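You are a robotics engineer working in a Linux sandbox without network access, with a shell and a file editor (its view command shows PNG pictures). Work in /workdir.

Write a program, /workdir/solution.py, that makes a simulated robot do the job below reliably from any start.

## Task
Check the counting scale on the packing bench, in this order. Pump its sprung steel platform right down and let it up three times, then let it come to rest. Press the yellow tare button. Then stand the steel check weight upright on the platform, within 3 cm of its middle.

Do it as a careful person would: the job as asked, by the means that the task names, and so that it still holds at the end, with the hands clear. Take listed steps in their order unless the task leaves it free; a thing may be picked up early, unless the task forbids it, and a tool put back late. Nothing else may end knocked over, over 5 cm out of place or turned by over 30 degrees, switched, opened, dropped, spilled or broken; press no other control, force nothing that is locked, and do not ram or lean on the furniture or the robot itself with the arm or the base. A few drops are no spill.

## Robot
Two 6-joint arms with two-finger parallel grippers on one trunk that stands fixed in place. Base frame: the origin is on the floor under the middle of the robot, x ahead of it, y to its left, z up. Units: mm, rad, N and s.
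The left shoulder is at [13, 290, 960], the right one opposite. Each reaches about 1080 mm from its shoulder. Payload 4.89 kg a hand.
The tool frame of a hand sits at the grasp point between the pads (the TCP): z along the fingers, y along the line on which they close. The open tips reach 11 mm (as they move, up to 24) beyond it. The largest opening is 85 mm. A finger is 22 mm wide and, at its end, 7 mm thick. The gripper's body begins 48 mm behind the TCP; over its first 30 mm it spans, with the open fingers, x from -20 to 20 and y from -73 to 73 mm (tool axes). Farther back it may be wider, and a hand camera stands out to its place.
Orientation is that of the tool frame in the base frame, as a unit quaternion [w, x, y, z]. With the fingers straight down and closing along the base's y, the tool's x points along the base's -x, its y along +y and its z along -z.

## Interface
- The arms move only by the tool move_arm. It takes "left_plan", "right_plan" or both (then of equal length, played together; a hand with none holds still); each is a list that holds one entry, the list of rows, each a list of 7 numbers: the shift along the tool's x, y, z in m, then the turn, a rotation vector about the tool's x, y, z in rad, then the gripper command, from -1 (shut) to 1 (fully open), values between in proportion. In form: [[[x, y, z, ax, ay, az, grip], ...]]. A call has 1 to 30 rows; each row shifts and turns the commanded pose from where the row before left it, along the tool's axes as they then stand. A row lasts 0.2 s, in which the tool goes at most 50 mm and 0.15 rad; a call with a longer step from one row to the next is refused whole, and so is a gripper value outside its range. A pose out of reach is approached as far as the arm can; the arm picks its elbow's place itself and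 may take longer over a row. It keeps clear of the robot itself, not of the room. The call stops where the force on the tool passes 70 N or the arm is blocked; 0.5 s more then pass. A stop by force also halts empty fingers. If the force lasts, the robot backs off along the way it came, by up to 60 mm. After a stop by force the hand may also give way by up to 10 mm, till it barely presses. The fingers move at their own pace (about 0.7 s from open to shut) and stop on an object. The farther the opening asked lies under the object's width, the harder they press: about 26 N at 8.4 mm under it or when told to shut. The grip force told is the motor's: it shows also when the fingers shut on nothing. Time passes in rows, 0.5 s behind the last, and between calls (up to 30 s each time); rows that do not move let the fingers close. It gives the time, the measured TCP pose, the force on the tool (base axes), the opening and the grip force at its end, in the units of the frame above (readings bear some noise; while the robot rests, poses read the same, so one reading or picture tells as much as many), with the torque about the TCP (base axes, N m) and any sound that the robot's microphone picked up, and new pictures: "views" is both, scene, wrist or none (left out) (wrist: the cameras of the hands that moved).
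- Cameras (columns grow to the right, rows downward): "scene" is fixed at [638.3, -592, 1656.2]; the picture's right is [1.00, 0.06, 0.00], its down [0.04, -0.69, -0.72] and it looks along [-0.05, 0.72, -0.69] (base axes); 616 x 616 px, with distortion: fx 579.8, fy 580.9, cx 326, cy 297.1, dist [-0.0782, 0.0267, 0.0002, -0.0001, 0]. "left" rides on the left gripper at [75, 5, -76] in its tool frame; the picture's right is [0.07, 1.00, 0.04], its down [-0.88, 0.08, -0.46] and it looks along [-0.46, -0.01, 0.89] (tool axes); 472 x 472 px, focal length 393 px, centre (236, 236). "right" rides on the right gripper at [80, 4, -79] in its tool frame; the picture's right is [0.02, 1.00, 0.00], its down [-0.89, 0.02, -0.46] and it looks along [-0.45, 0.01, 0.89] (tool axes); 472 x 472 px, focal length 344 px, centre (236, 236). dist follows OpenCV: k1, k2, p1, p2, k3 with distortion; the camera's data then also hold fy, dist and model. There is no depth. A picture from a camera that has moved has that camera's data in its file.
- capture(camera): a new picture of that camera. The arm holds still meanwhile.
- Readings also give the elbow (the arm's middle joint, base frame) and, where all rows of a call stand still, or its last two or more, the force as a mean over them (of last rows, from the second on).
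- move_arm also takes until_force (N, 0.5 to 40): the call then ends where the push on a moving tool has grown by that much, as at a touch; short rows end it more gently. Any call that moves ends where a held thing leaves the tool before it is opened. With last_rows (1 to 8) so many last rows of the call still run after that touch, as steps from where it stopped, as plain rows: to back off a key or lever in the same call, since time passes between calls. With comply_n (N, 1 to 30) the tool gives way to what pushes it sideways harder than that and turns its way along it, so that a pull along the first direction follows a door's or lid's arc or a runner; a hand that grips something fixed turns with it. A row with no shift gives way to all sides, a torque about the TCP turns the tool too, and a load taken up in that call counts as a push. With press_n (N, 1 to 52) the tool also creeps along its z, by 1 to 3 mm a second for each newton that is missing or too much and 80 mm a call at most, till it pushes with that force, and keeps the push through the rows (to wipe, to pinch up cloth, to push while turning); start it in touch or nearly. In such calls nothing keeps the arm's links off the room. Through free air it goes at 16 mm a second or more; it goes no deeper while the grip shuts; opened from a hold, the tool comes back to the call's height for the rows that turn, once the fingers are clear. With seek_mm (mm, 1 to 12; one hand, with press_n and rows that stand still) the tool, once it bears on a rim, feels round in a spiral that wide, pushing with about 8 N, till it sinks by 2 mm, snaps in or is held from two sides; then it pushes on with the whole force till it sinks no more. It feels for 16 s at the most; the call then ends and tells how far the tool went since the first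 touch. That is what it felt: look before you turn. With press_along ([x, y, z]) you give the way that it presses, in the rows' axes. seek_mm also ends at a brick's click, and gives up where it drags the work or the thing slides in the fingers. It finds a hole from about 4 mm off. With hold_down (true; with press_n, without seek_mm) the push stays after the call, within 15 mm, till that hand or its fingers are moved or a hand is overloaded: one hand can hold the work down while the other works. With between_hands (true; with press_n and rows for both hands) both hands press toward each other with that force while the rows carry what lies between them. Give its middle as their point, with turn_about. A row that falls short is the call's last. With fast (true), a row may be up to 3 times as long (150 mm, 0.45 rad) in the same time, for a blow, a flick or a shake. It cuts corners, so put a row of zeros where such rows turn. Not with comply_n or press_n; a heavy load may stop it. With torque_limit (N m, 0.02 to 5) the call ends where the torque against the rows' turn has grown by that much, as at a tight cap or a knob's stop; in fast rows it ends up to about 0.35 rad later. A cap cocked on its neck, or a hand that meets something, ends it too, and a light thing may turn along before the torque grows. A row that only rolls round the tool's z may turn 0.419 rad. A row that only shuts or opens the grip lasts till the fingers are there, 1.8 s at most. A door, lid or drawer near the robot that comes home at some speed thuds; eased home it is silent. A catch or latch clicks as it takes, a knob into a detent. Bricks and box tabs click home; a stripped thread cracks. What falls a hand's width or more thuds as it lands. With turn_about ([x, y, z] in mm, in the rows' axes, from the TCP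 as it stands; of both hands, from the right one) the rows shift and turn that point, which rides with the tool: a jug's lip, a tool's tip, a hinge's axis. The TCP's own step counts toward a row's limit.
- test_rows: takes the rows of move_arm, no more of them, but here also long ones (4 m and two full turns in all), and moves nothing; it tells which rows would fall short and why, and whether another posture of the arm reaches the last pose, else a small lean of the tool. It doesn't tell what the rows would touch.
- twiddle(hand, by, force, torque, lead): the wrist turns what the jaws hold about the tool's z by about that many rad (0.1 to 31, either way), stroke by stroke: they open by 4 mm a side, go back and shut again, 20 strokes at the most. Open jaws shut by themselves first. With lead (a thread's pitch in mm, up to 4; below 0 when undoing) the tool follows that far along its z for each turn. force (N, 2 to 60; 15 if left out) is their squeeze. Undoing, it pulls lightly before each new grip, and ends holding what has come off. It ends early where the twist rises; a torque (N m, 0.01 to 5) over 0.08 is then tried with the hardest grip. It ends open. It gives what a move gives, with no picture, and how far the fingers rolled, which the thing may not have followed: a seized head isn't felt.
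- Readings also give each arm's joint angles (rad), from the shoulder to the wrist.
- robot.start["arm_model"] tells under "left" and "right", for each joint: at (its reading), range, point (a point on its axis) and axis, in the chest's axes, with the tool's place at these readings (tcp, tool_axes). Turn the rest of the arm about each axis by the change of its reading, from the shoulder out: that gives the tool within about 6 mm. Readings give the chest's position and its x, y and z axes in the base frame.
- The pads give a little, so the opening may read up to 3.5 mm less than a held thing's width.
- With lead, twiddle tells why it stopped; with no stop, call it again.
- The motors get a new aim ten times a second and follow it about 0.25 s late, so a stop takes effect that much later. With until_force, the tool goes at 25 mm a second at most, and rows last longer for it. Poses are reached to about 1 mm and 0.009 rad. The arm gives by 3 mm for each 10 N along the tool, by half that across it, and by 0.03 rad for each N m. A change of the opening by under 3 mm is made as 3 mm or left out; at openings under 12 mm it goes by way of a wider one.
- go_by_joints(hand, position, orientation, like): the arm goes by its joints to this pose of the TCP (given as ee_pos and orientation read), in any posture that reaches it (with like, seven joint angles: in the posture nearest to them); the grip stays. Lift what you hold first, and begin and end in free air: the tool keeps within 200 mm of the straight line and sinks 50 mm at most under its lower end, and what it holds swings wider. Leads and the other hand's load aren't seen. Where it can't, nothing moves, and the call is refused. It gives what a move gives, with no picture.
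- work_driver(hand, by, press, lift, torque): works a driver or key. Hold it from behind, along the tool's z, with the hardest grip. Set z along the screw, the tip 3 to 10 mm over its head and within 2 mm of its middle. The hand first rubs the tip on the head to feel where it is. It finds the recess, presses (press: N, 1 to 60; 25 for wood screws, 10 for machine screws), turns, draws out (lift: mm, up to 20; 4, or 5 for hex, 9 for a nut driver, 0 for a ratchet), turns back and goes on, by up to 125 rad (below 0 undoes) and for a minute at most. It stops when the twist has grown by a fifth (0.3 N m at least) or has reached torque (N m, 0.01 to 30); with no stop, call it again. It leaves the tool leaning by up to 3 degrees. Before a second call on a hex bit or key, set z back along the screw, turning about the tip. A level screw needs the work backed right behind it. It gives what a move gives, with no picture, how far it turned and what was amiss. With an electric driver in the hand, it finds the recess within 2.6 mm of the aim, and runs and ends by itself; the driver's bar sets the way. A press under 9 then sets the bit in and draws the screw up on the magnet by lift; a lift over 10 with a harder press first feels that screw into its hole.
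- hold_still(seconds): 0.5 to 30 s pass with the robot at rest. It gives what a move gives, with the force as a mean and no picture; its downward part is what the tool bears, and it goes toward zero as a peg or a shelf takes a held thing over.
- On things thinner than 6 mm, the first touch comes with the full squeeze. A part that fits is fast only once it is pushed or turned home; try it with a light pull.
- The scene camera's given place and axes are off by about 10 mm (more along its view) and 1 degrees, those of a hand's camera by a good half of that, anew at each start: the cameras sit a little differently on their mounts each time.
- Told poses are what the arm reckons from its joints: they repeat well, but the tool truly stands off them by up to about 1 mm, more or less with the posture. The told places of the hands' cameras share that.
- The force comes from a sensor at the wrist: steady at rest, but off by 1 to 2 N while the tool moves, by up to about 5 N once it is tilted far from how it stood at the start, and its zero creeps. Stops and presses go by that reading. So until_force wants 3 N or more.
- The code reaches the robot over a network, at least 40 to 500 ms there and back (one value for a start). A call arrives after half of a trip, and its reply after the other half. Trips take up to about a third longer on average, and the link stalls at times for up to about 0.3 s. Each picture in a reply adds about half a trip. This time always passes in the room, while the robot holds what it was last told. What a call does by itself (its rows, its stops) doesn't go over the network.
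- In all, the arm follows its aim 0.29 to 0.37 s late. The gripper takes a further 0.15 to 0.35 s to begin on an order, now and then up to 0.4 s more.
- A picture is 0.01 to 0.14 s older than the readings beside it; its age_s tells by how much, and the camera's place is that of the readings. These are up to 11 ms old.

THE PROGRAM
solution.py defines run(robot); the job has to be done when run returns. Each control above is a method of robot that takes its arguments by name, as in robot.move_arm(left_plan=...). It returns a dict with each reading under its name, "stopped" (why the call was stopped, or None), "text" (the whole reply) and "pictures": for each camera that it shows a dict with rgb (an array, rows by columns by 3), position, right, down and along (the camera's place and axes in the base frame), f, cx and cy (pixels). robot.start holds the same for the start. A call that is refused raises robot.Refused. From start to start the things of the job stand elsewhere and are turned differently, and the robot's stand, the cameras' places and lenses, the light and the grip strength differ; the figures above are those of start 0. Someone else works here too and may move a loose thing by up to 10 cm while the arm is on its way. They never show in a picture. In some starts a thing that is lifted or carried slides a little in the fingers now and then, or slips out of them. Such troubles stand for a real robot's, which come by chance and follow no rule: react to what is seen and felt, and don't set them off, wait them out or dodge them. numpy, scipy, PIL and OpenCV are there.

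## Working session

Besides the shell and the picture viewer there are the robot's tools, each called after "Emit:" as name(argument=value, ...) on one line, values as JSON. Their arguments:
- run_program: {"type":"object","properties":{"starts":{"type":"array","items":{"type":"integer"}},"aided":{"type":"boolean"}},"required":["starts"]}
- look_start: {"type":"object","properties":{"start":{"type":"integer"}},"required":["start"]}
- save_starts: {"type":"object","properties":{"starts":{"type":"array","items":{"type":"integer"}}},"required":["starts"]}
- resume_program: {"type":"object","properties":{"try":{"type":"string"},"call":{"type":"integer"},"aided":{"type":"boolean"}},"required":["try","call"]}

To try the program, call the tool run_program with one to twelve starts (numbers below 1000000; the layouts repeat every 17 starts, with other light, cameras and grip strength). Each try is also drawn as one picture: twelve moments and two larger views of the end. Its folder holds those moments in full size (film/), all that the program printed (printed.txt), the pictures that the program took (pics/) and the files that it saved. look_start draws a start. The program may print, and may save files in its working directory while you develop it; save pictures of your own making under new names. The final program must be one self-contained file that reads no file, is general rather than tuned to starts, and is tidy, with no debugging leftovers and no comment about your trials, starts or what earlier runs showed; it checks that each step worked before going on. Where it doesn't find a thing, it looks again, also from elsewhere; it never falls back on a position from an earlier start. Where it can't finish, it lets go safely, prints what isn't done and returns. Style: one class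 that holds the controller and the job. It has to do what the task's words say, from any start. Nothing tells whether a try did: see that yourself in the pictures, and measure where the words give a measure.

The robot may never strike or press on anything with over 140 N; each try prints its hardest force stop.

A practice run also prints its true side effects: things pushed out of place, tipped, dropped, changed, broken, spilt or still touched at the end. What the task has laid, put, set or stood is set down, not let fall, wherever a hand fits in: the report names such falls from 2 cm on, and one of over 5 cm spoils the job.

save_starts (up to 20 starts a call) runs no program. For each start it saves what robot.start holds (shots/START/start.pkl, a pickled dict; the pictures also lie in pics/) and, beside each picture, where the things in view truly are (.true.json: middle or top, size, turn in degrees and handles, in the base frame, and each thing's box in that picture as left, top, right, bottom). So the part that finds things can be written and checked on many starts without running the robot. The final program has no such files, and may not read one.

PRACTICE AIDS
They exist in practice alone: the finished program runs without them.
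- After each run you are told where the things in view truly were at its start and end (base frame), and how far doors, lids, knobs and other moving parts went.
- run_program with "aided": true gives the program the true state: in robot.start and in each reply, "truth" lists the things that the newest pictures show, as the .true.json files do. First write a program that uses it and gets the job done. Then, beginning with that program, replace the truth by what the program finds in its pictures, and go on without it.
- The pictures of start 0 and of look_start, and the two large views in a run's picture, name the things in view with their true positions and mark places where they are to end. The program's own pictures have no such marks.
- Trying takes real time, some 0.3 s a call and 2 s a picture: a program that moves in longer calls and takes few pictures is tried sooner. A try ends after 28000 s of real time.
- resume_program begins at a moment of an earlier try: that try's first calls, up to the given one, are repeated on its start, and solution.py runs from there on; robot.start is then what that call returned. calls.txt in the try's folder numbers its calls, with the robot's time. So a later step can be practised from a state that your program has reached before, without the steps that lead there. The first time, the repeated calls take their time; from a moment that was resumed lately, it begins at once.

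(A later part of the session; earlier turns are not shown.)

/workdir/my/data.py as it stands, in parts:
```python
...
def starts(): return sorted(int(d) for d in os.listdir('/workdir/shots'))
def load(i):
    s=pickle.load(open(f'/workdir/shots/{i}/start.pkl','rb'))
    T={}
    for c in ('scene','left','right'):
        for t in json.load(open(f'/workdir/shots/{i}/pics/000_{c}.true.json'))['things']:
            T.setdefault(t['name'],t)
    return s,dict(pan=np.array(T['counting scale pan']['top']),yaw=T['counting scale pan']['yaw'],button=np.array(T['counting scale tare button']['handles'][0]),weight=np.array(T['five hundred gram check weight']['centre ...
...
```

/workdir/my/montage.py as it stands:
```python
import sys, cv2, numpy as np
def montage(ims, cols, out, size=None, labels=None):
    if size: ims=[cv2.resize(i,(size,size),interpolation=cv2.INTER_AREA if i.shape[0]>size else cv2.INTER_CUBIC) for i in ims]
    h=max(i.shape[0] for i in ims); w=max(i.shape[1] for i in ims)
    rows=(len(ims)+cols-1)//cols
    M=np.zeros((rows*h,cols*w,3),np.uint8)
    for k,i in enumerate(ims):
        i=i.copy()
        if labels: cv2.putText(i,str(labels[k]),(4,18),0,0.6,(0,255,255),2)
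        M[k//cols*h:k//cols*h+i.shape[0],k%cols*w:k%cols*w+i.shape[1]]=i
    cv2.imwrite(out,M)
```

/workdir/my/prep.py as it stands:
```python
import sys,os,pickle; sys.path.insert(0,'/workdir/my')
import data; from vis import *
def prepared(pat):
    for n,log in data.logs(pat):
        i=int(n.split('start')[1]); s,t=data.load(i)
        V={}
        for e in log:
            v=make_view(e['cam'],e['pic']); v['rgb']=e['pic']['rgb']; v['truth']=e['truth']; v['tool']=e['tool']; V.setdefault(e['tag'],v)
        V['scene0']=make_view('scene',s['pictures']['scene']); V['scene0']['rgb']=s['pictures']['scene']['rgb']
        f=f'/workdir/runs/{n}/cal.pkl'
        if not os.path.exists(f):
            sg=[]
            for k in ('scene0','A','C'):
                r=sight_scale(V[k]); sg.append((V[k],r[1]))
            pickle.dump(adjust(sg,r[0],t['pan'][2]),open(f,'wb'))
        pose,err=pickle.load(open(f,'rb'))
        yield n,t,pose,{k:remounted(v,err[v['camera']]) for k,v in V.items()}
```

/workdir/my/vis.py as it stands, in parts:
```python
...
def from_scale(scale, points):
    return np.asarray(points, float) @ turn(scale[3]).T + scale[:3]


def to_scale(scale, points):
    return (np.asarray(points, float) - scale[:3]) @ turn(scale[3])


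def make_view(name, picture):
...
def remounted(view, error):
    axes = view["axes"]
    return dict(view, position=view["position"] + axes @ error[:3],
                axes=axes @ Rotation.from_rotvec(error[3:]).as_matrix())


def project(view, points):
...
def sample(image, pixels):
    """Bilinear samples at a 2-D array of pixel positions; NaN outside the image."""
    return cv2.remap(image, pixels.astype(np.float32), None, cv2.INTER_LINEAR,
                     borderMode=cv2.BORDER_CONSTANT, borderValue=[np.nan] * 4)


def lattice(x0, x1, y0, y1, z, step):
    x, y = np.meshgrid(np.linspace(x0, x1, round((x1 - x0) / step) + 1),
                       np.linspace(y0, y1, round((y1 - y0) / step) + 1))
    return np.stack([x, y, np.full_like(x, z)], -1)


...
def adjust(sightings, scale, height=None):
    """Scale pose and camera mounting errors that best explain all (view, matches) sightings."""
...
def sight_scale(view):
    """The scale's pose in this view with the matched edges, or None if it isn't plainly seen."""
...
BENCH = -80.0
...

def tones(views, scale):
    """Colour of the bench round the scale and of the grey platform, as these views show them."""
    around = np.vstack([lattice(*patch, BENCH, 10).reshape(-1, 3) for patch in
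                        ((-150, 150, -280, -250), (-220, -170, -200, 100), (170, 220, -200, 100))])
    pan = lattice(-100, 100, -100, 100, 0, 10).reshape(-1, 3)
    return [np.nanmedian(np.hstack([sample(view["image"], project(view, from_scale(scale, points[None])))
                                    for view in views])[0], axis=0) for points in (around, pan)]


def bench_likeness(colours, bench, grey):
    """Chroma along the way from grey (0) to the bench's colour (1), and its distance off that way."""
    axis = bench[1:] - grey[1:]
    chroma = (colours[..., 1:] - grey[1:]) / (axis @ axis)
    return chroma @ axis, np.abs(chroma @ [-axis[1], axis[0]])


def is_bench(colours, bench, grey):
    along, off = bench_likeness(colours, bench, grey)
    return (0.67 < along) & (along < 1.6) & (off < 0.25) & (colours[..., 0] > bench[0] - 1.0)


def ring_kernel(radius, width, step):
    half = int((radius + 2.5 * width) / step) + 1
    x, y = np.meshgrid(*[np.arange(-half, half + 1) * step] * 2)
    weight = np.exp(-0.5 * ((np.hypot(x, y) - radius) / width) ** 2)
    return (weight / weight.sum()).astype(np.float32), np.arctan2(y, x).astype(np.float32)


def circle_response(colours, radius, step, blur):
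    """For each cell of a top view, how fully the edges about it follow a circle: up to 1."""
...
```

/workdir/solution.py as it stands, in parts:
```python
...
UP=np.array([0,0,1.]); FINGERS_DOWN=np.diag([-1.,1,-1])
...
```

View /workdir/my/m0.png

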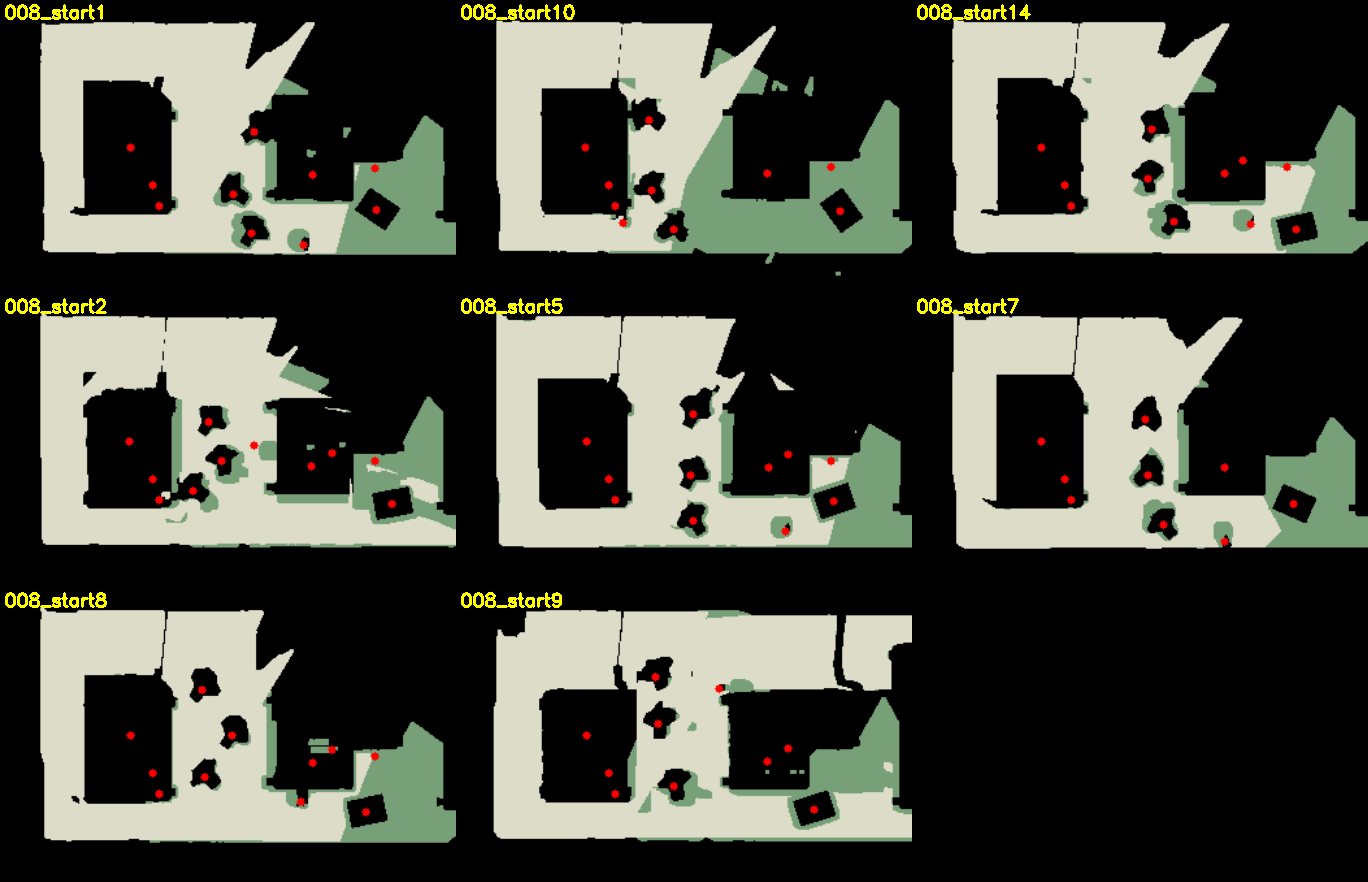

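```bash
cd /workdir/my; cat > t_w3.py <<'EOF'
import sys,time; sys.path.insert(0,'/workdir/my')
from prep import *; from montage import montage
np.set_printoptions(suppress=True,precision=2,linewidth=200)
RIM=(20.3,41.5);KNOB=(12,53)
def resp(view,scale,tone,area,floor,step):
    grid=lattice(*area,floor,step)
    blur=max(step,np.linalg.norm(from_scale(scale,grid.mean((0,1)))-view['position'])/view['focal'][0])
    rim,knob=(sample(view['image'],project(view,from_scale(scale,grid+h*UP))) for _,h in (RIM,KNOB))
    a,b=circle_response(rim,RIM[0],step,blur),circle_response(knob,KNOB[0],step,blur)
    s=cv2.filter2D(is_bench(rim,*tone).astype(np.float32),-1,ring_kernel(28,2,step)[0])
    return grid,a,b,s
def cands(view,pose,tone):
    grid,a,b,s=resp(view,pose,tone,(-280,950,-340,380),BENCH,1.5)
    sc=0.6*a+0.4*b
    x,y=grid[...,0],grid[...,1]
    sc[(abs(x)<138)&(y>-218)&(y<138)]=0
    sc[s<0.15]=0
    out=[]
    for _ in range(3):
        r,c=np.unravel_index(sc.argmax(),sc.shape); p=grid[r,c]; s0=sc[r,c]
        cv2.circle(sc,(int(c),int(r)),25,0,-1)
        g,a2,b2,s2=resp(view,pose,tone,(p[0]-40,p[0]+40,p[1]-40,p[1]+40),BENCH,0.5)
        q=(0.6*a2+0.4*b2); q[np.linalg.norm(g-p,axis=2)>5]=0; k=np.unravel_index(q.argmax(),q.shape)
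        out.append((g[k][:2],s0,q[k],a2[k],b2[k],s2[k]))
    return out
for n,t,pose,V in prepared('008*'):
    tone={'scene':tones([V['scene0']],pose),'right':tones([V['A'],V['C']],pose)}
    print(n)
    for k in ('scene0','A','C','scene','survey0','survey1','survey2','hover110','hover55','hover3'):
        v=V[k]; w=[np.array(x['centre']) for x in v.get('truth',[]) if 'weight' in x['name']]
        w=to_scale(pose,w[0] if w else t['weight'])
        t0=time.time(); C=cands(v,pose,tone[v['camera']])
        T=[c for c in C if np.linalg.norm(c[0]-w[:2])<20]; F=[c for c in C if np.linalg.norm(c[0]-w[:2])>=20]
        print('  %-9s'%k,('T %.2f %.2f (%.2f %.2f s%.2f) e%.1f'%(*T[0][1:],np.linalg.norm(T[0][0]-w[:2])) if T else '-').ljust(40),'F %.2f %.2f (%.2f %.2f s%.2f)'%F[0][1:],F[0][0].round())
print(time.time()-t0)
EOF
python t_w3.py
```

```text
008_start1
  scene0    T 0.80 0.79 (0.95 0.56 s0.83) e3.7       F 0.54 0.53 (0.46 0.64 s0.67) [ 431. -278.]
  A         -                                        F 0.43 0.43 (0.38 0.52 s0.60) [340.  60.]
  C         -                                        F 0.41 0.39 (0.51 0.21 s0.22) [-147. -270.]
  scene     T 0.80 0.80 (0.95 0.57 s0.84) e3.7       F 0.54 0.53 (0.45 0.64 s0.66) [ 431. -278.]
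  survey0   -                                        F 0.58 0.53 (0.52 0.54 s0.63) [ 338. -240.]
  survey1   T 0.67 0.68 (0.87 0.38 s0.98) e2.0       F 0.59 0.71 (0.60 0.87 s0.02) [ 700. -199.]
  survey2   -                                        F 0.64 0.76 (0.69 0.87 s0.03) [ 728. -199.]
  hover110  T 0.80 0.81 (0.92 0.63 s0.82) e0.3       F 0.63 0.59 (0.47 0.77 s0.04) [ 704. -201.]
  hover55   T 0.77 0.78 (0.90 0.59 s0.78) e0.7       F 0.49 0.44 (0.39 0.51 s0.49) [ 683. -210.]
  hover3    T 0.63 0.59 (0.60 0.57 s0.60) e0.9       F 0.38 0.21 (0.14 0.33 s0.31) [ 504. -276.]
008_start10
  scene0    T 0.76 0.77 (0.91 0.57 s0.71) e1.5       F 0.59 0.59 (0.56 0.63 s0.65) [ 227. -110.]
  A         T 0.77 0.79 (0.88 0.65 s0.58) e1.7       F 0.42 0.39 (0.49 0.24 s0.55) [ 195. -166.]
  C         T 0.57 0.54 (0.53 0.55 s0.50) e9.7       F 0.47 0.44 (0.44 0.44 s0.18) [154.  48.]
  scene     T 0.68 0.69 (0.73 0.62 s0.78) e3.4       F 0.59 0.59 (0.56 0.63 s0.65) [ 227. -110.]
  survey0   -                                        F 0.54 0.49 (0.42 0.59 s0.62) [ 172. -152.]
  survey1   -                                        F 0.61 0.67 (0.56 0.82 s0.02) [ 727. -196.]
  survey2   -                                        F 0.62 0.74 (0.72 0.79 s0.02) [ 778. -228.]
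  hover110  T 0.76 0.83 (0.92 0.70 s0.80) e0.9       F 0.44 0.36 (0.40 0.32 s0.54) [ 163. -148.]
  hover55   T 0.76 0.85 (0.92 0.75 s0.79) e0.9       F 0.43 0.32 (0.36 0.27 s0.57) [ 203. -167.]
  hover3    T 0.77 0.86 (0.91 0.80 s0.78) e1.0       F 0.41 0.31 (0.38 0.21 s0.54) [ 162. -150.]
008_start14
  scene0    T 0.86 0.87 (0.92 0.79 s0.99) e8.6       F 0.54 0.53 (0.52 0.55 s0.17) [386.  32.]
  A         -                                        F 0.49 0.50 (0.40 0.64 s0.60) [ 252. -103.]
  C         -                                        F 0.38 0.35 (0.47 0.19 s0.17) [-154. -282.]
  scene     T 0.86 0.87 (0.92 0.79 s0.99) e8.6       F 0.55 0.54 (0.52 0.56 s0.17) [386.  32.]
  survey0   -                                        F 0.62 0.58 (0.55 0.62 s0.63) [ 370. -208.]
  survey1   T 0.87 0.87 (0.94 0.77 s0.99) e0.2       F 0.53 0.51 (0.51 0.52 s0.61) [ 366. -100.]
  survey2   T 0.88 0.85 (0.96 0.69 s0.95) e1.6       F 0.68 0.77 (0.64 0.96 s0.02) [ 752. -268.]
  hover110  T 0.80 0.85 (0.94 0.71 s1.00) e0.5       F 0.73 0.70 (0.59 0.86 s0.02) [ 745. -254.]
  hover55   T 0.80 0.86 (0.93 0.75 s0.97) e0.5       F 0.52 0.28 (0.43 0.04 s0.38) [ 696. -284.]
  hover3    T 0.64 0.66 (0.63 0.71 s0.67) e0.8       F 0.41 0.20 (0.14 0.31 s0.31) [ 677. -258.]
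008_start2
  scene0    T 0.65 0.65 (0.76 0.49 s0.89) e2.6       F 0.54 0.52 (0.45 0.62 s0.63) [190.  92.]
  A         -                                        F 0.54 0.51 (0.60 0.36 s0.38) [ 164. -136.]
  C         -                                        F 0.60 0.59 (0.53 0.68 s0.61) [216. -78.]
  scene     T 0.67 0.67 (0.77 0.52 s0.93) e3.0       F 0.54 0.52 (0.46 0.63 s0.63) [190.  92.]
  survey0   T 0.80 0.80 (0.89 0.66 s1.00) e1.2       F 0.52 0.47 (0.44 0.52 s0.51) [ 171. -182.]
  survey1   -                                        F 0.53 0.61 (0.45 0.85 s0.03) [ 743. -214.]
  survey2   -                                        F 0.64 0.76 (0.63 0.95 s0.02) [ 772. -212.]
  hover110  T 0.83 0.90 (0.95 0.82 s0.98) e2.1       F 0.42 0.33 (0.40 0.22 s0.38) [300.  10.]
  hover55   T 0.77 0.86 (0.93 0.75 s0.77) e1.1       F 0.37 0.25 (0.10 0.46 s0.47) [438.  98.]
  hover3    T 0.49 0.48 (0.52 0.41 s0.58) e1.2       F 0.35 0.23 (0.12 0.39 s0.16) [420. -19.]
008_start5
  scene0    T 0.77 0.76 (0.95 0.47 s0.92) e3.4       F 0.55 0.54 (0.51 0.60 s0.64) [ 374. -225.]
  A         -                                        F 0.58 0.58 (0.57 0.60 s0.64) [265. -96.]
  C         -                                        F 0.55 0.55 (0.56 0.52 s0.62) [269. -92.]
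  scene     T 0.77 0.76 (0.95 0.46 s0.93) e3.0       F 0.57 0.56 (0.53 0.61 s0.64) [ 375. -225.]
  survey0   -                                        F 0.51 0.50 (0.45 0.58 s0.63) [ 288. -257.]
  survey1   T 0.78 0.79 (0.88 0.64 s1.00) e1.3       F 0.63 0.68 (0.55 0.87 s0.03) [ 706. -212.]
  survey2   T 0.81 0.86 (0.93 0.75 s1.00) e1.2       F 0.69 0.79 (0.68 0.94 s0.03) [ 735. -212.]
  hover110  T 0.76 0.83 (0.93 0.68 s1.00) e0.7       F 0.74 0.70 (0.62 0.84 s0.04) [ 723. -210.]
  hover55   T 0.78 0.84 (0.93 0.71 s1.00) e1.2       F 0.71 0.57 (0.44 0.77 s0.16) [ 716. -213.]
  hover3    T 0.74 0.83 (0.91 0.72 s0.91) e0.9       F 0.32 0.22 (0.11 0.40 s0.52) [ 698. -225.]
008_start7
  scene0    T 0.73 0.72 (0.79 0.62 s0.84) e6.7       F 0.43 0.42 (0.35 0.52 s0.40) [ 360. -134.]
  A         -                                        F 0.47 0.44 (0.43 0.46 s0.24) [270.  36.]
  C         -                                        F 0.48 0.46 (0.41 0.53 s0.48) [264.  25.]
  scene     T 0.71 0.71 (0.80 0.57 s0.84) e6.3       F 0.44 0.45 (0.53 0.34 s0.58) [299.  22.]
  survey0   -                                        F 0.50 0.46 (0.47 0.44 s0.62) [ 326. -267.]
  survey1   T 0.71 0.71 (0.79 0.60 s0.72) e2.2       F 0.59 0.64 (0.48 0.87 s0.04) [ 714. -203.]
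  survey2   -                                        F 0.69 0.74 (0.68 0.84 s0.03) [ 742. -202.]
  hover110  T 0.73 0.78 (0.88 0.64 s0.70) e1.2       F 0.68 0.60 (0.51 0.74 s0.03) [ 724. -208.]
  hover55   T 0.71 0.75 (0.86 0.58 s0.67) e0.7       F 0.33 0.30 (0.28 0.32 s0.46) [ 724. -266.]
  hover3    T 0.70 0.76 (0.86 0.60 s0.60) e0.2       F 0.43 0.22 (0.14 0.34 s0.37) [ 527. -282.]
008_start8
  scene0    T 0.85 0.84 (0.95 0.68 s0.71) e4.8       F 0.50 0.49 (0.47 0.53 s0.35) [258. 120.]
  A         -                                        F 0.46 0.47 (0.50 0.42 s0.57) [266.   4.]
  C         -                                        F 0.53 0.50 (0.58 0.38 s0.40) [ 204. -110.]
  scene     T 0.85 0.84 (0.95 0.68 s0.72) e4.8       F 0.51 0.50 (0.49 0.52 s0.36) [258. 120.]
  survey0   -                                        F 0.52 0.50 (0.53 0.46 s0.61) [ 204. -160.]
  survey1   T 0.84 0.84 (0.94 0.69 s0.75) e1.3       F 0.40 0.34 (0.35 0.34 s0.51) [ 652. -166.]
  survey2   -                                        F 0.54 0.54 (0.51 0.58 s0.09) [ 746. -244.]
  hover110  T 0.78 0.85 (0.93 0.74 s0.84) e1.1       F 0.43 0.35 (0.42 0.26 s0.24) [ 599. -100.]
  hover55   T 0.80 0.87 (0.93 0.77 s0.88) e1.3       F 0.40 0.26 (0.27 0.25 s0.28) [ 652. -155.]
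  hover3    T 0.75 0.89 (0.91 0.84 s0.91) e0.9       F 0.35 0.30 (0.28 0.32 s0.15) [ 619. -155.]
008_start9
  scene0    T 0.52 0.52 (0.64 0.34 s0.58) e8.6       F 0.53 0.52 (0.66 0.31 s0.41) [ 248. -122.]
  A         -                                        F 0.47 0.48 (0.52 0.42 s0.59) [175.  20.]
  C         -                                        F 0.49 0.49 (0.56 0.38 s0.60) [174.  19.]
  scene     T 0.51 0.50 (0.61 0.35 s0.58) e9.1       F 0.52 0.52 (0.66 0.30 s0.43) [ 248. -122.]
  survey0   -                                        F 0.57 0.49 (0.46 0.53 s0.63) [ 232. -168.]
  survey1   -                                        F 0.57 0.54 (0.39 0.77 s0.18) [ 646. -248.]
  survey2   -                                        F 0.46 0.46 (0.35 0.62 s0.24) [759. -56.]
  hover110  T 0.79 0.84 (0.90 0.76 s0.87) e0.3       F 0.39 0.26 (0.17 0.40 s0.26) [318. 146.]
  hover55   T 0.85 0.85 (0.91 0.76 s1.00) e0.8       F 0.37 0.26 (0.27 0.24 s0.30) [466. 119.]
  hover3    T 0.65 0.85 (0.87 0.83 s0.74) e0.3       F 0.29 0.19 (0.22 0.13 s0.50) [448. 303.]
0.24475359916687012
```

```bash
cd /workdir/my; cat > t_w4.py <<'EOF'
import sys,time; sys.path.insert(0,'/workdir/my')
from prep import *; from montage import montage
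np.set_printoptions(suppress=True,precision=2,linewidth=200)
exec(open('t_w3.py').read().split("for n,t,pose")[0].split("linewidth=200)")[1])
def lum(v,pose,p,tone):
    g=lattice(p[0]-18,p[0]+18,p[1]-18,p[1]+18,BENCH+45,1); c=sample(v['image'],project(v,from_scale(pose,g)))
    m=np.linalg.norm(g[...,:2]-p[:2],axis=2)<18
    return np.nanmean(c[m][:,0])-tone[0][0]
ims=[];lab=[]
for i in data.starts():
    s,t=data.load(i); v=make_view('scene',s['pictures']['scene']); v['rgb']=s['pictures']['scene']['rgb']
    pose0,m=sight_scale(v)
    # mount error from the true pose
    pose=np.r_[t['pan'],pose0[3]]
    pose,err=adjust([(v,m)],pose0); v=remounted(v,err['scene'])
    tone=tones([v],pose)
    true=np.r_[t['pan'],np.radians(t['yaw'])]
    true[3]=true[3]+np.pi/2*round((pose[3]-true[3])/(np.pi/2))
    w=to_scale(true,t['weight'])
    C=cands(v,pose,tone)
    T=[c for c in C if np.linalg.norm(c[0]-w[:2])<30]; F=[c for c in C if np.linalg.norm(c[0]-w[:2])>=30]
    print('%2d %2d'%(i,i%17),('T %.2f %.2f (%.2f %.2f s%.2f) e%.1f L%.2f'%(*T[0][1:],np.linalg.norm(T[0][0]-w[:2]),lum(v,pose,T[0][0],tone)) if T else '-').ljust(48),'F %.2f %.2f (%.2f %.2f s%.2f)'%F[0][1:],'L%.2f'%lum(v,pose,F[0][0],tone),F[0][0].round())
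    g=lattice(w[0]-60,w[0]+60,w[1]-60,w[1]+60,BENCH+42,1)[::-1]
    ims.append(np.nan_to_num(sample(v['rgb'][...,::-1].astype(np.float32),project(v,from_scale(pose,g)))).astype(np.uint8)); lab.append(i)
montage(ims,12,'m0.png',labels=lab)
EOF
python t_w4.py 2>&1 | grep -v Warn
```

```text
 0  0 T 0.71 0.72 (0.88 0.47 s1.00) e5.4 L-0.42        F 0.47 0.46 (0.53 0.35 s0.54) L-1.39 [ 214. -166.]
 1  1 T 0.80 0.79 (0.95 0.56 s0.83) e3.6 L0.57         F 0.54 0.53 (0.46 0.64 s0.66) L-0.52 [ 432. -274.]
 2  2 T 0.65 0.65 (0.77 0.48 s0.88) e6.5 L-0.46        F 0.54 0.52 (0.44 0.63 s0.64) L-0.91 [190.  96.]
 3  3 T 0.74 0.74 (0.84 0.60 s0.84) e0.7 L-0.57        F 0.49 0.50 (0.52 0.47 s0.30) L-1.31 [276. -68.]
 4  4 -                                                F 0.40 0.38 (0.37 0.41 s0.20) L0.50 [ 456. -160.]
 5  5 T 0.77 0.76 (0.95 0.48 s0.91) e1.8 L0.57         F 0.55 0.54 (0.51 0.59 s0.64) L-0.87 [ 375. -224.]
 6  6 -                                                F 0.44 0.43 (0.34 0.55 s0.40) L0.32 [ 470. -158.]
 7  7 T 0.72 0.72 (0.79 0.61 s0.84) e3.6 L0.15         F 0.44 0.42 (0.36 0.52 s0.39) L-1.29 [ 361. -134.]
 8  8 T 0.85 0.84 (0.95 0.69 s0.71) e5.9 L0.51         F 0.50 0.49 (0.46 0.53 s0.36) L-1.43 [256. 120.]
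 9  9 T 0.53 0.52 (0.64 0.34 s0.58) e7.7 L-0.63        F 0.53 0.52 (0.67 0.30 s0.42) L-0.21 [ 248. -121.]
10 10 T 0.76 0.77 (0.91 0.56 s0.72) e1.2 L0.19         F 0.59 0.59 (0.56 0.63 s0.65) L-0.54 [ 228. -109.]
11 11 T 0.78 0.80 (0.92 0.63 s1.00) e1.8 L-0.04        F 0.49 0.48 (0.42 0.56 s0.66) L-0.82 [295. -90.]
12 12 T 0.77 0.77 (0.89 0.59 s1.00) e7.7 L-0.51        F 0.45 0.44 (0.52 0.34 s0.52) L-1.58 [414.  43.]
13 13 T 0.74 0.75 (0.86 0.59 s0.99) e5.8 L-0.29        F 0.53 0.53 (0.49 0.58 s0.65) L-0.67 [ 408. -102.]
14 14 T 0.86 0.87 (0.92 0.79 s0.99) e4.0 L0.31         F 0.54 0.53 (0.51 0.56 s0.17) L-1.42 [390.  34.]
15 15 T 0.84 0.83 (0.95 0.65 s0.72) e7.8 L0.63         F 0.52 0.51 (0.59 0.38 s0.39) L-0.27 [ 254. -160.]
16 16 T 0.66 0.66 (0.76 0.51 s0.51) e9.2 L-0.49        F 0.49 0.48 (0.49 0.46 s0.77) L-1.55 [321. -54.]
17  0 T 0.60 0.60 (0.55 0.66 s0.94) e1.0 L0.04         F 0.49 0.49 (0.52 0.44 s0.16) L-1.46 [188. -94.]
18  1 T 0.69 0.68 (0.77 0.55 s0.78) e28.0 L-0.35       F 0.51 0.53 (0.57 0.47 s0.58) L-1.33 [ 351. -120.]
19  2 T 0.76 0.76 (0.84 0.63 s0.99) e2.9 L-0.44        F 0.48 0.47 (0.44 0.51 s0.38) L-1.30 [287.  30.]
20  3 T 0.78 0.77 (0.87 0.62 s1.00) e4.0 L-0.64        F 0.50 0.48 (0.44 0.54 s0.66) L-1.02 [ 375. -196.]
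21  4 T 0.74 0.75 (0.89 0.53 s1.00) e2.5 L-0.20        F 0.54 0.52 (0.45 0.63 s0.65) L-0.38 [ 262. -102.]
22  5 T 0.82 0.82 (0.90 0.71 s1.00) e6.0 L0.21         F 0.54 0.55 (0.57 0.52 s0.63) L-0.87 [ 362. -228.]
23  6 T 0.87 0.88 (0.97 0.75 s0.99) e3.7 L0.54         F 0.51 0.51 (0.51 0.50 s0.64) L-0.95 [ 274. -173.]
24  7 T 0.63 0.62 (0.71 0.49 s0.17) e3.5 L-0.45        F 0.32 0.32 (0.29 0.37 s0.49) L-0.39 [ 55. 147.]
25  8 T 0.58 0.78 (0.89 0.61 s0.03) e7.7 L0.33         F 0.43 0.44 (0.57 0.25 s0.24) L-0.13 [168. 307.]
26  9 T 0.67 0.66 (0.70 0.61 s0.87) e2.2 L-0.31        F 0.46 0.45 (0.46 0.43 s0.77) L-1.54 [241. 102.]
27 10 T 0.61 0.62 (0.65 0.56 s0.79) e3.5 L-0.61        F 0.46 0.45 (0.50 0.39 s0.67) L-0.96 [ 269. -256.]
28 11 T 0.72 0.74 (0.85 0.56 s0.95) e3.5 L-0.23        F 0.50 0.49 (0.59 0.34 s0.49) L-1.15 [ 232. -126.]
29 12 T 0.77 0.78 (0.91 0.58 s1.00) e3.5 L-0.18        F 0.54 0.54 (0.49 0.61 s0.64) L-0.80 [368.  98.]
30 13 T 0.82 0.81 (0.93 0.63 s0.81) e4.5 L0.65         F 0.57 0.56 (0.52 0.61 s0.63) L-0.41 [ 447. -224.]
31 14 T 0.82 0.80 (0.96 0.57 s0.71) e6.4 L0.72         F 0.54 0.51 (0.42 0.64 s0.65) L-0.54 [ 460. -248.]
32 15 T 0.69 0.77 (0.90 0.57 s0.01) e10.5 L0.28        F 0.52 0.51 (0.70 0.24 s0.29) L0.77 [160.  27.]
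33 16 T 0.71 0.71 (0.79 0.58 s0.71) e3.2 L-0.44        F 0.47 0.48 (0.52 0.42 s0.57) L-1.42 [ 358. -116.]
34  0 -                                                F 0.36 0.43 (0.52 0.30 s0.10) L-0.06 [416. 104.]
35  1 T 0.63 0.64 (0.74 0.50 s0.78) e8.9 L-0.19        F 0.48 0.49 (0.47 0.51 s0.29) L-1.21 [ 422. -266.]
36  2 -                                                F 0.50 0.50 (0.52 0.47 s0.40) L-1.04 [201.  86.]
37  3 T 0.67 0.66 (0.73 0.56 s0.78) e4.1 L-0.36        F 0.49 0.48 (0.46 0.51 s0.23) L-1.36 [ 358. -189.]
38  4 -                                                F 0.02 0.02 (0.00 0.04 s0.15) L-0.08 [-271.  -20.]
39  5 T 0.73 0.71 (0.95 0.36 s0.86) e6.7 L0.59         F 0.61 0.60 (0.56 0.66 s0.64) L-0.57 [ 366. -226.]
40  6 T 0.86 0.86 (0.94 0.75 s1.00) e6.6 L0.18         F 0.48 0.48 (0.39 0.61 s0.33) L0.03 [454.  90.]
41  7 T 0.76 0.75 (0.95 0.45 s0.75) e4.4 L0.71         F 0.54 0.54 (0.50 0.60 s0.63) L-0.56 [ 398. -236.]
42  8 T 0.79 0.81 (0.93 0.62 s0.56) e5.0 L0.31         F 0.52 0.52 (0.51 0.54 s0.63) L-0.74 [ 209. -158.]
43  9 T 0.65 0.65 (0.60 0.72 s0.50) e3.0 L0.30         F 0.50 0.50 (0.57 0.39 s0.29) L-0.34 [186. 206.]
44 10 T 0.83 0.84 (0.88 0.77 s0.45) e1.0 L-0.03        F 0.56 0.53 (0.51 0.55 s0.45) L-0.41 [ 239. -276.]
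45 11 T 0.89 0.89 (0.94 0.83 s1.00) e3.2 L0.57         F 0.48 0.48 (0.57 0.34 s0.47) L-1.22 [233.  64.]
46 12 T 0.80 0.79 (0.86 0.68 s1.00) e4.7 L-0.35        F 0.51 0.50 (0.48 0.52 s0.62) L-1.19 [369. -79.]
47 13 T 0.53 0.52 (0.64 0.34 s0.83) e7.5 L-0.31        F 0.54 0.53 (0.46 0.63 s0.22) L-1.50 [304. -72.]
48 14 T 0.75 0.76 (0.89 0.56 s1.00) e3.0 L-0.55        F 0.51 0.49 (0.54 0.43 s0.69) L-1.11 [ 391. -272.]
49 15 -                                                F 0.41 0.41 (0.48 0.32 s0.36) L-0.43 [326. 183.]
50 16 T 0.75 0.76 (0.84 0.64 s0.69) e3.6 L-0.11        F 0.54 0.54 (0.54 0.54 s0.62) L-0.77 [ 333. -250.]
51  0 T 0.76 0.76 (0.89 0.57 s1.00) e3.8 L-0.42        F 0.47 0.44 (0.53 0.32 s0.39) L-0.51 [ 258. -102.]
52  1 -                                                F 0.43 0.43 (0.57 0.22 s0.24) L-0.08 [425. -10.]
53  2 T 0.78 0.78 (0.90 0.59 s1.00) e4.1 L-0.23        F 0.56 0.57 (0.53 0.62 s0.44) L-0.70 [ 170. -186.]
54  3 T 0.83 0.83 (0.94 0.68 s0.97) e4.6 L0.11         F 0.55 0.54 (0.48 0.64 s0.64) L-0.64 [ 355. -188.]
55  4 T 0.60 0.60 (0.65 0.51 s0.98) e2.3 L-0.46        F 0.44 0.43 (0.58 0.21 s0.48) L-1.33 [ 150. -246.]
56  5 T 0.78 0.79 (0.87 0.67 s1.00) e14.3 L-0.00       F 0.50 0.49 (0.48 0.49 s0.67) L-1.32 [ 356. -264.]
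```

View /workdir/my/m0.png

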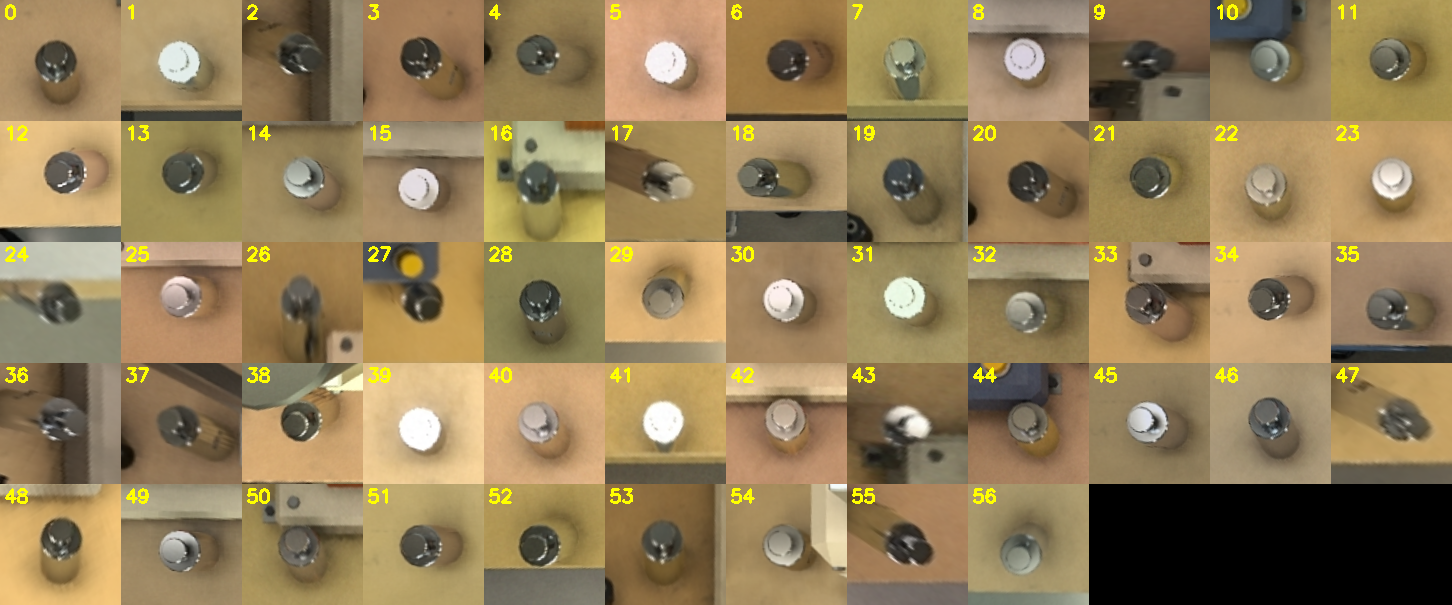

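```bash
cd /workdir/my; cat > t_b.py <<'EOF'
import sys,time,os,pickle; sys.path.insert(0,'/workdir/my')
from prep import *; from montage import montage
np.set_printoptions(suppress=True,precision=2,linewidth=200)
def scenes():
    if not os.path.exists('sc.pkl'):
        D={}
        for i in data.starts():
            s,t=data.load(i); v=make_view('scene',s['pictures']['scene'])
            pose0,m=sight_scale(v); D[i]=adjust([(v,m)],pose0)
        pickle.dump(D,open('sc.pkl','wb'))
    D=pickle.load(open('sc.pkl','rb'))
    return D
def scene(i,D=scenes()):
    s,t=data.load(i); v=make_view('scene',s['pictures']['scene']); v['rgb']=s['pictures']['scene']['rgb']
    pose,err=D[i]; return remounted(v,err['scene']),pose,t
if __name__=='__main__':
  ims=[];lab=[]
  for i in (4,6,25,32,34,38,49,52):
    v,pose,t=scene(i); tone=tones([v],pose); print(i,tone)
    g=lattice(-400,1000,-450,450,BENCH,4)[::-1]; uv=project(v,from_scale(pose,g))
    col=sample(v['image'],uv); al,off=bench_likeness(col,*tone)
    ims.append(np.nan_to_num(sample(v['rgb'][...,::-1].astype(np.float32),uv)).astype(np.uint8)); lab.append(i)
    ims.append(np.clip(np.nan_to_num(np.dstack([off*400,al*128,is_bench(col,*tone)*255])),0,255).astype(np.uint8)); lab.append('')
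  montage(ims,4,'m0.png',labels=lab)
EOF
python t_b.py 2>&1 | grep -v Warn
```

```text
4 [array([4.66, 0.25, 0.05], dtype=float32), array([ 4.67,  0.19, -0.01], dtype=float32)]
6 [array([4.61, 0.27, 0.17], dtype=float32), array([4.57, 0.19, 0.09], dtype=float32)]
25 [array([4.82, 0.27, 0.16], dtype=float32), array([4.72, 0.17, 0.11], dtype=float32)]
32 [array([4.68, 0.28, 0.08], dtype=float32), array([4.71, 0.14, 0.03], dtype=float32)]
34 [array([4.98, 0.22, 0.08], dtype=float32), array([4.78, 0.2 , 0.03], dtype=float32)]
38 [array([5.01, 0.25, 0.08], dtype=float32), array([5.05, 0.21, 0.02], dtype=float32)]
49 [array([4.76, 0.23, 0.04], dtype=float32), array([4.65, 0.17, 0.02], dtype=float32)]
52 [array([4.86, 0.2 , 0.06], dtype=float32), array([4.78, 0.19, 0.02], dtype=float32)]
```

View /workdir/my/m0.png

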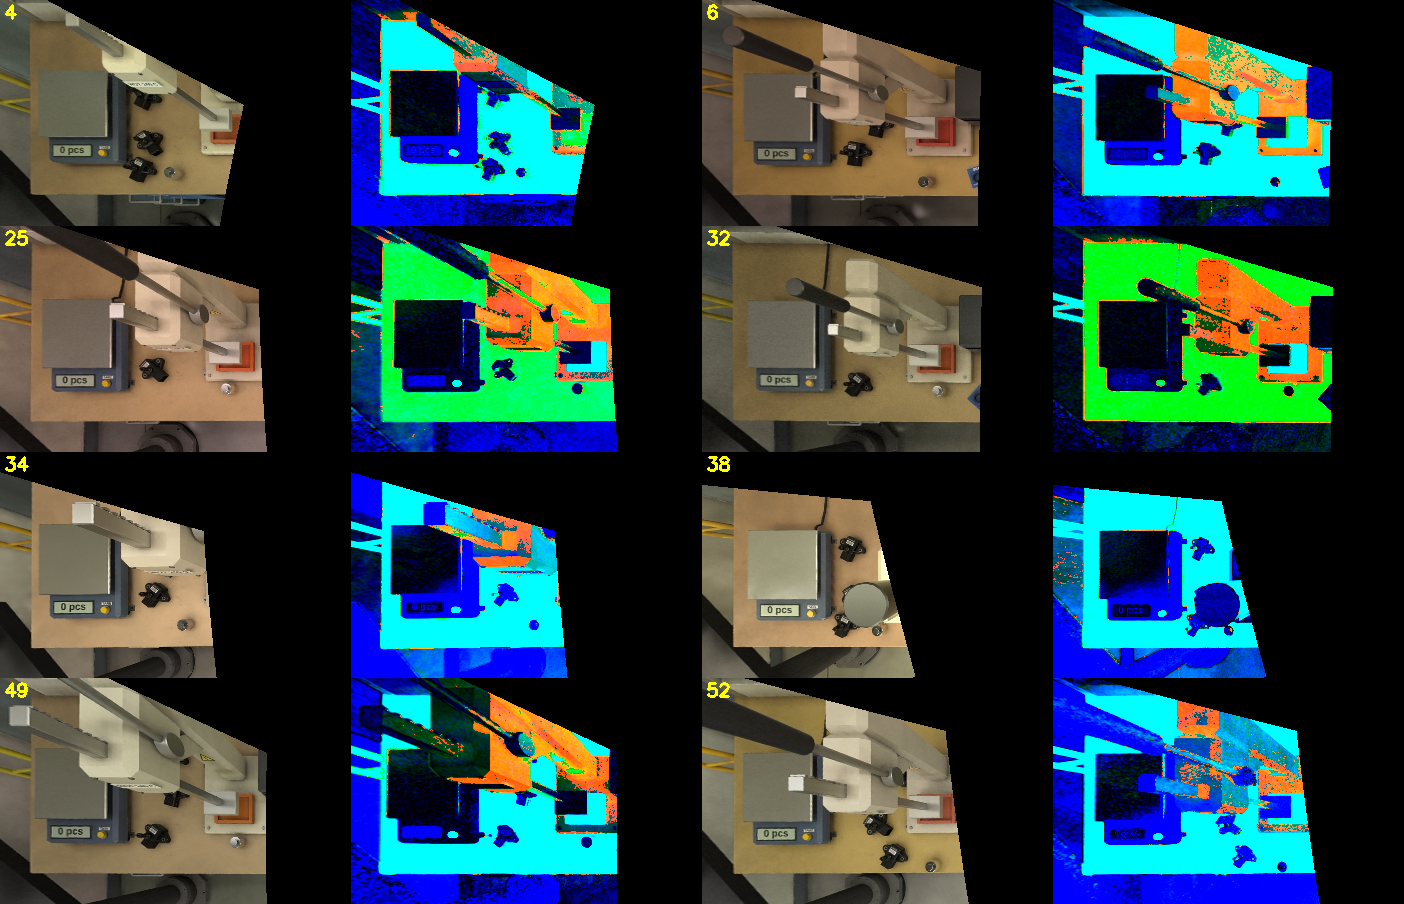

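```bash
cd /workdir/my; python - <<'EOF'
s=open('vis.py').read()
a=s.index('def tones'); b=s.index('def bench_likeness')
s=s[:a]+'''def tones(views, scale):
    """Colour of the bench round the scale and of the grey platform, as these views show them."""
    def colours(*patches):
        points = from_scale(scale, np.vstack([lattice(*patch, 10).reshape(-1, 3) for patch in patches]))
        seen = np.hstack([sample(view["image"], project(view, points[None])) for view in views])[0]
        return seen[np.isfinite(seen[:, 0])]

    around = colours((-240, 300, -300, -250, BENCH), (-240, -190, -200, 100, BENCH), (190, 240, -200, 100, BENCH))
    bench = around[around[:, 1] >= np.median(around[:, 1])]
    return np.median(bench, axis=0), np.median(colours((-100, 100, -100, 100, 0)), axis=0)


'''+s[b:]
open('vis.py','w').write(s)
EOF
cat > t_b2.py <<'EOF'
from t_b import *
ims=[];lab=[]
for i in data.starts():
    v,pose,t=scene(i); tone=tones([v],pose)
    g=lattice(-300,900,-400,400,BENCH,7)[::-1]; uv=project(v,from_scale(pose,g))
    col=sample(v['image'],uv)
    im=np.nan_to_num(sample(v['rgb'][...,::-1].astype(np.float32),uv)).astype(np.uint8)
    im[is_bench(col,*tone)]=(0,160,0)
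    ims.append(im); lab.append(i)
montage(ims,8,'m0.png',labels=lab)
EOF
python t_b2.py 2>&1 | grep -v Warn
```

```text
(no output)
```

View /workdir/my/m0.png

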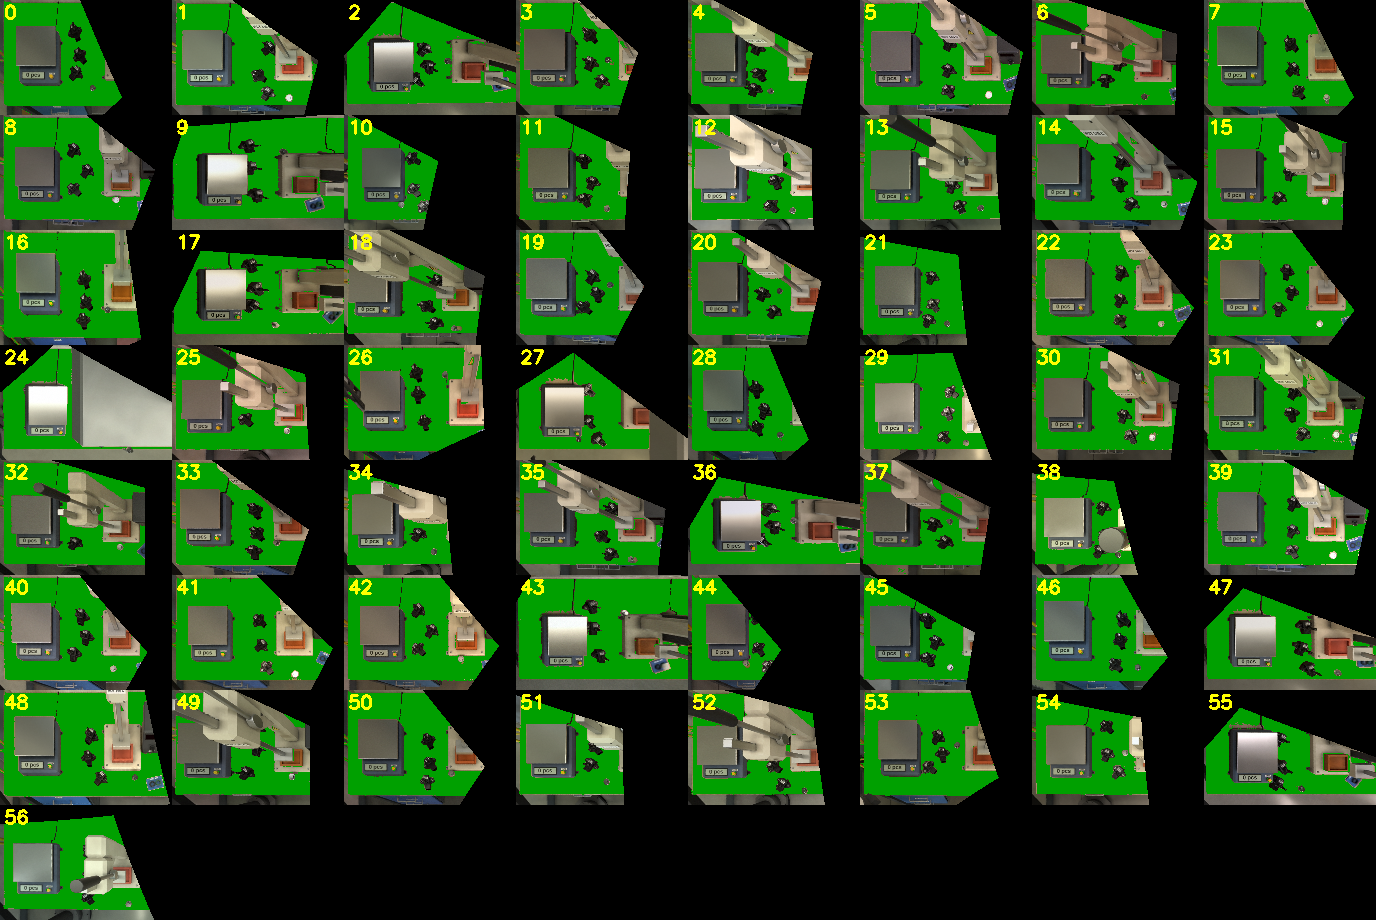

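```bash
cd /workdir/my; cat > t_l.py <<'EOF'
from t_b import *
import json
seen={}
for i in data.starts():
    s,t=data.load(i); v,pose,_=scene(i)
    true=np.r_[t['pan'],np.radians(t['yaw'])]; true[3]+=np.pi/2*round((pose[3]-true[3])/(np.pi/2))
    if i<17: print(i,'base',to_scale(true,[60,-420,960]).round(),'yaw',round(np.degrees(true[3])),'w',to_scale(true,t['weight']).round(), 'start tcp', to_scale(true,s['right_ee_pos']).round())
    for c in ('scene','left','right'):
        for x in json.load(open(f'/workdir/shots/{i}/pics/000_{c}.true.json'))['things']:
            seen.setdefault(x['name'],[]).append((i,{k:(to_scale(true,np.array(x[k])).round().tolist() if k in('centre','top','handles') else x[k]) for k in x if k not in('name','box')}))
for k,v in seen.items(): print(k,len(v),v[0])
EOF
python t_l.py 2>&1 | grep -v Warn | cut -c1-260; cd ..; python - <<'EOF'
import sys; sys.path.insert(0,'my')
import data,cv2
from montage import montage
montage([data.load(i)[0]['pictures']['scene']['rgb'][...,::-1] for i in (9,2,47,24)],4,'my/m0.png',size=350,labels=[9,2,47,24])
EOF
```

```text
0 base [ -86. -949.    0.] yaw 320 w [ 358. -239.  -54.] start tcp [ -36. -537.  323.]
1 base [ -44. -944.    9.] yaw 317 w [ 538. -293.  -53.] start tcp [  80. -543.  313.]
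2 base [ -47. -921.   -1.] yaw 316 w [382. -14. -54.] start tcp [  31. -427.  263.]
3 base [ -36. -946.   -1.] yaw 316 w [369. -44. -53.] start tcp [ -26. -509.  290.]
4 base [ -35. -883.    9.] yaw 317 w [ 322. -252.  -54.] start tcp [ 171. -455.  276.]
5 base [   3. -966.    3.] yaw 316 w [ 614. -270.  -54.] start tcp [ 184. -489.  240.]
6 base [ -51. -957.   -1.] yaw 317 w [ 512. -275.  -54.] start tcp [  69. -542.  272.]
7 base [ -37. -901.   -8.] yaw 318 w [ 565. -306.  -53.] start tcp [  18. -552.  337.]
8 base [ -31. -941.    5.] yaw 312 w [ 523. -205.  -54.] start tcp [ 130. -481.  244.]
9 base [  49. -671.   -4.] yaw 276 w [409. 143. -53.] start tcp [ 104. -395.  313.]
10 base [ -42. -950.   -4.] yaw 316 w [ 115. -232.  -53.] start tcp [  57. -498.  286.]
11 base [ -36. -903.   -8.] yaw 315 w [ 355. -256.  -53.] start tcp [  66. -474.  279.]
12 base [ -43. -893.    8.] yaw 309 w [ 451. -273.  -53.] start tcp [ 127. -506.  274.]
13 base [   5. -921.   -4.] yaw 311 w [ 558. -254.  -54.] start tcp [  81. -495.  286.]
14 base [ -47. -916.   -2.] yaw 322 w [ 642. -242.  -54.] start tcp [  91. -456.  251.]
15 base [ -30. -832.   -7.] yaw 308 w [ 565. -200.  -53.] start tcp [ 151. -509.  265.]
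16 base [ -85. -932.   -9.] yaw 318 w [ 463. -198.  -54.] start tcp [ -40. -546.  319.]
counting scale platform 171 (0, {'centre': [0.0, 0.0, -4.0], 'moves': 'slides', 'axis': [0.0, 0.0, -1.0], 'now': 0.0, 'shut_open': [-2.0, 14.0]})
counting scale tare button 171 (0, {'centre': [91.0, -180.0, -18.0], 'handles': [[91.0, -180.0, -13.0]], 'moves': 'slides', 'axis': [0.0, 0.0, -1.0], 'now': -0.0, 'shut_open': [0.0, 5.0]})
five hundred gram check weight 171 (0, {'centre': [358.0, -239.0, -54.0], 'size': [42.0, 42.0, 53.0], 'yaw': 136.0, 'tilt': 0, 'foot_top_z': [880.0, 933.0]})
counting scale pan 171 (0, {'top': [0.0, 0.0, 0.0], 'size': [240.0, 240.0], 'yaw': -40.0})
finished sensor 24 (4, {'centre': [183.0, -236.0, -43.0], 'size': [105.0, 94.0, 74.0], 'yaw': -70.0, 'tilt': 0, 'foot_top_z': [871.0, 945.0]})
```

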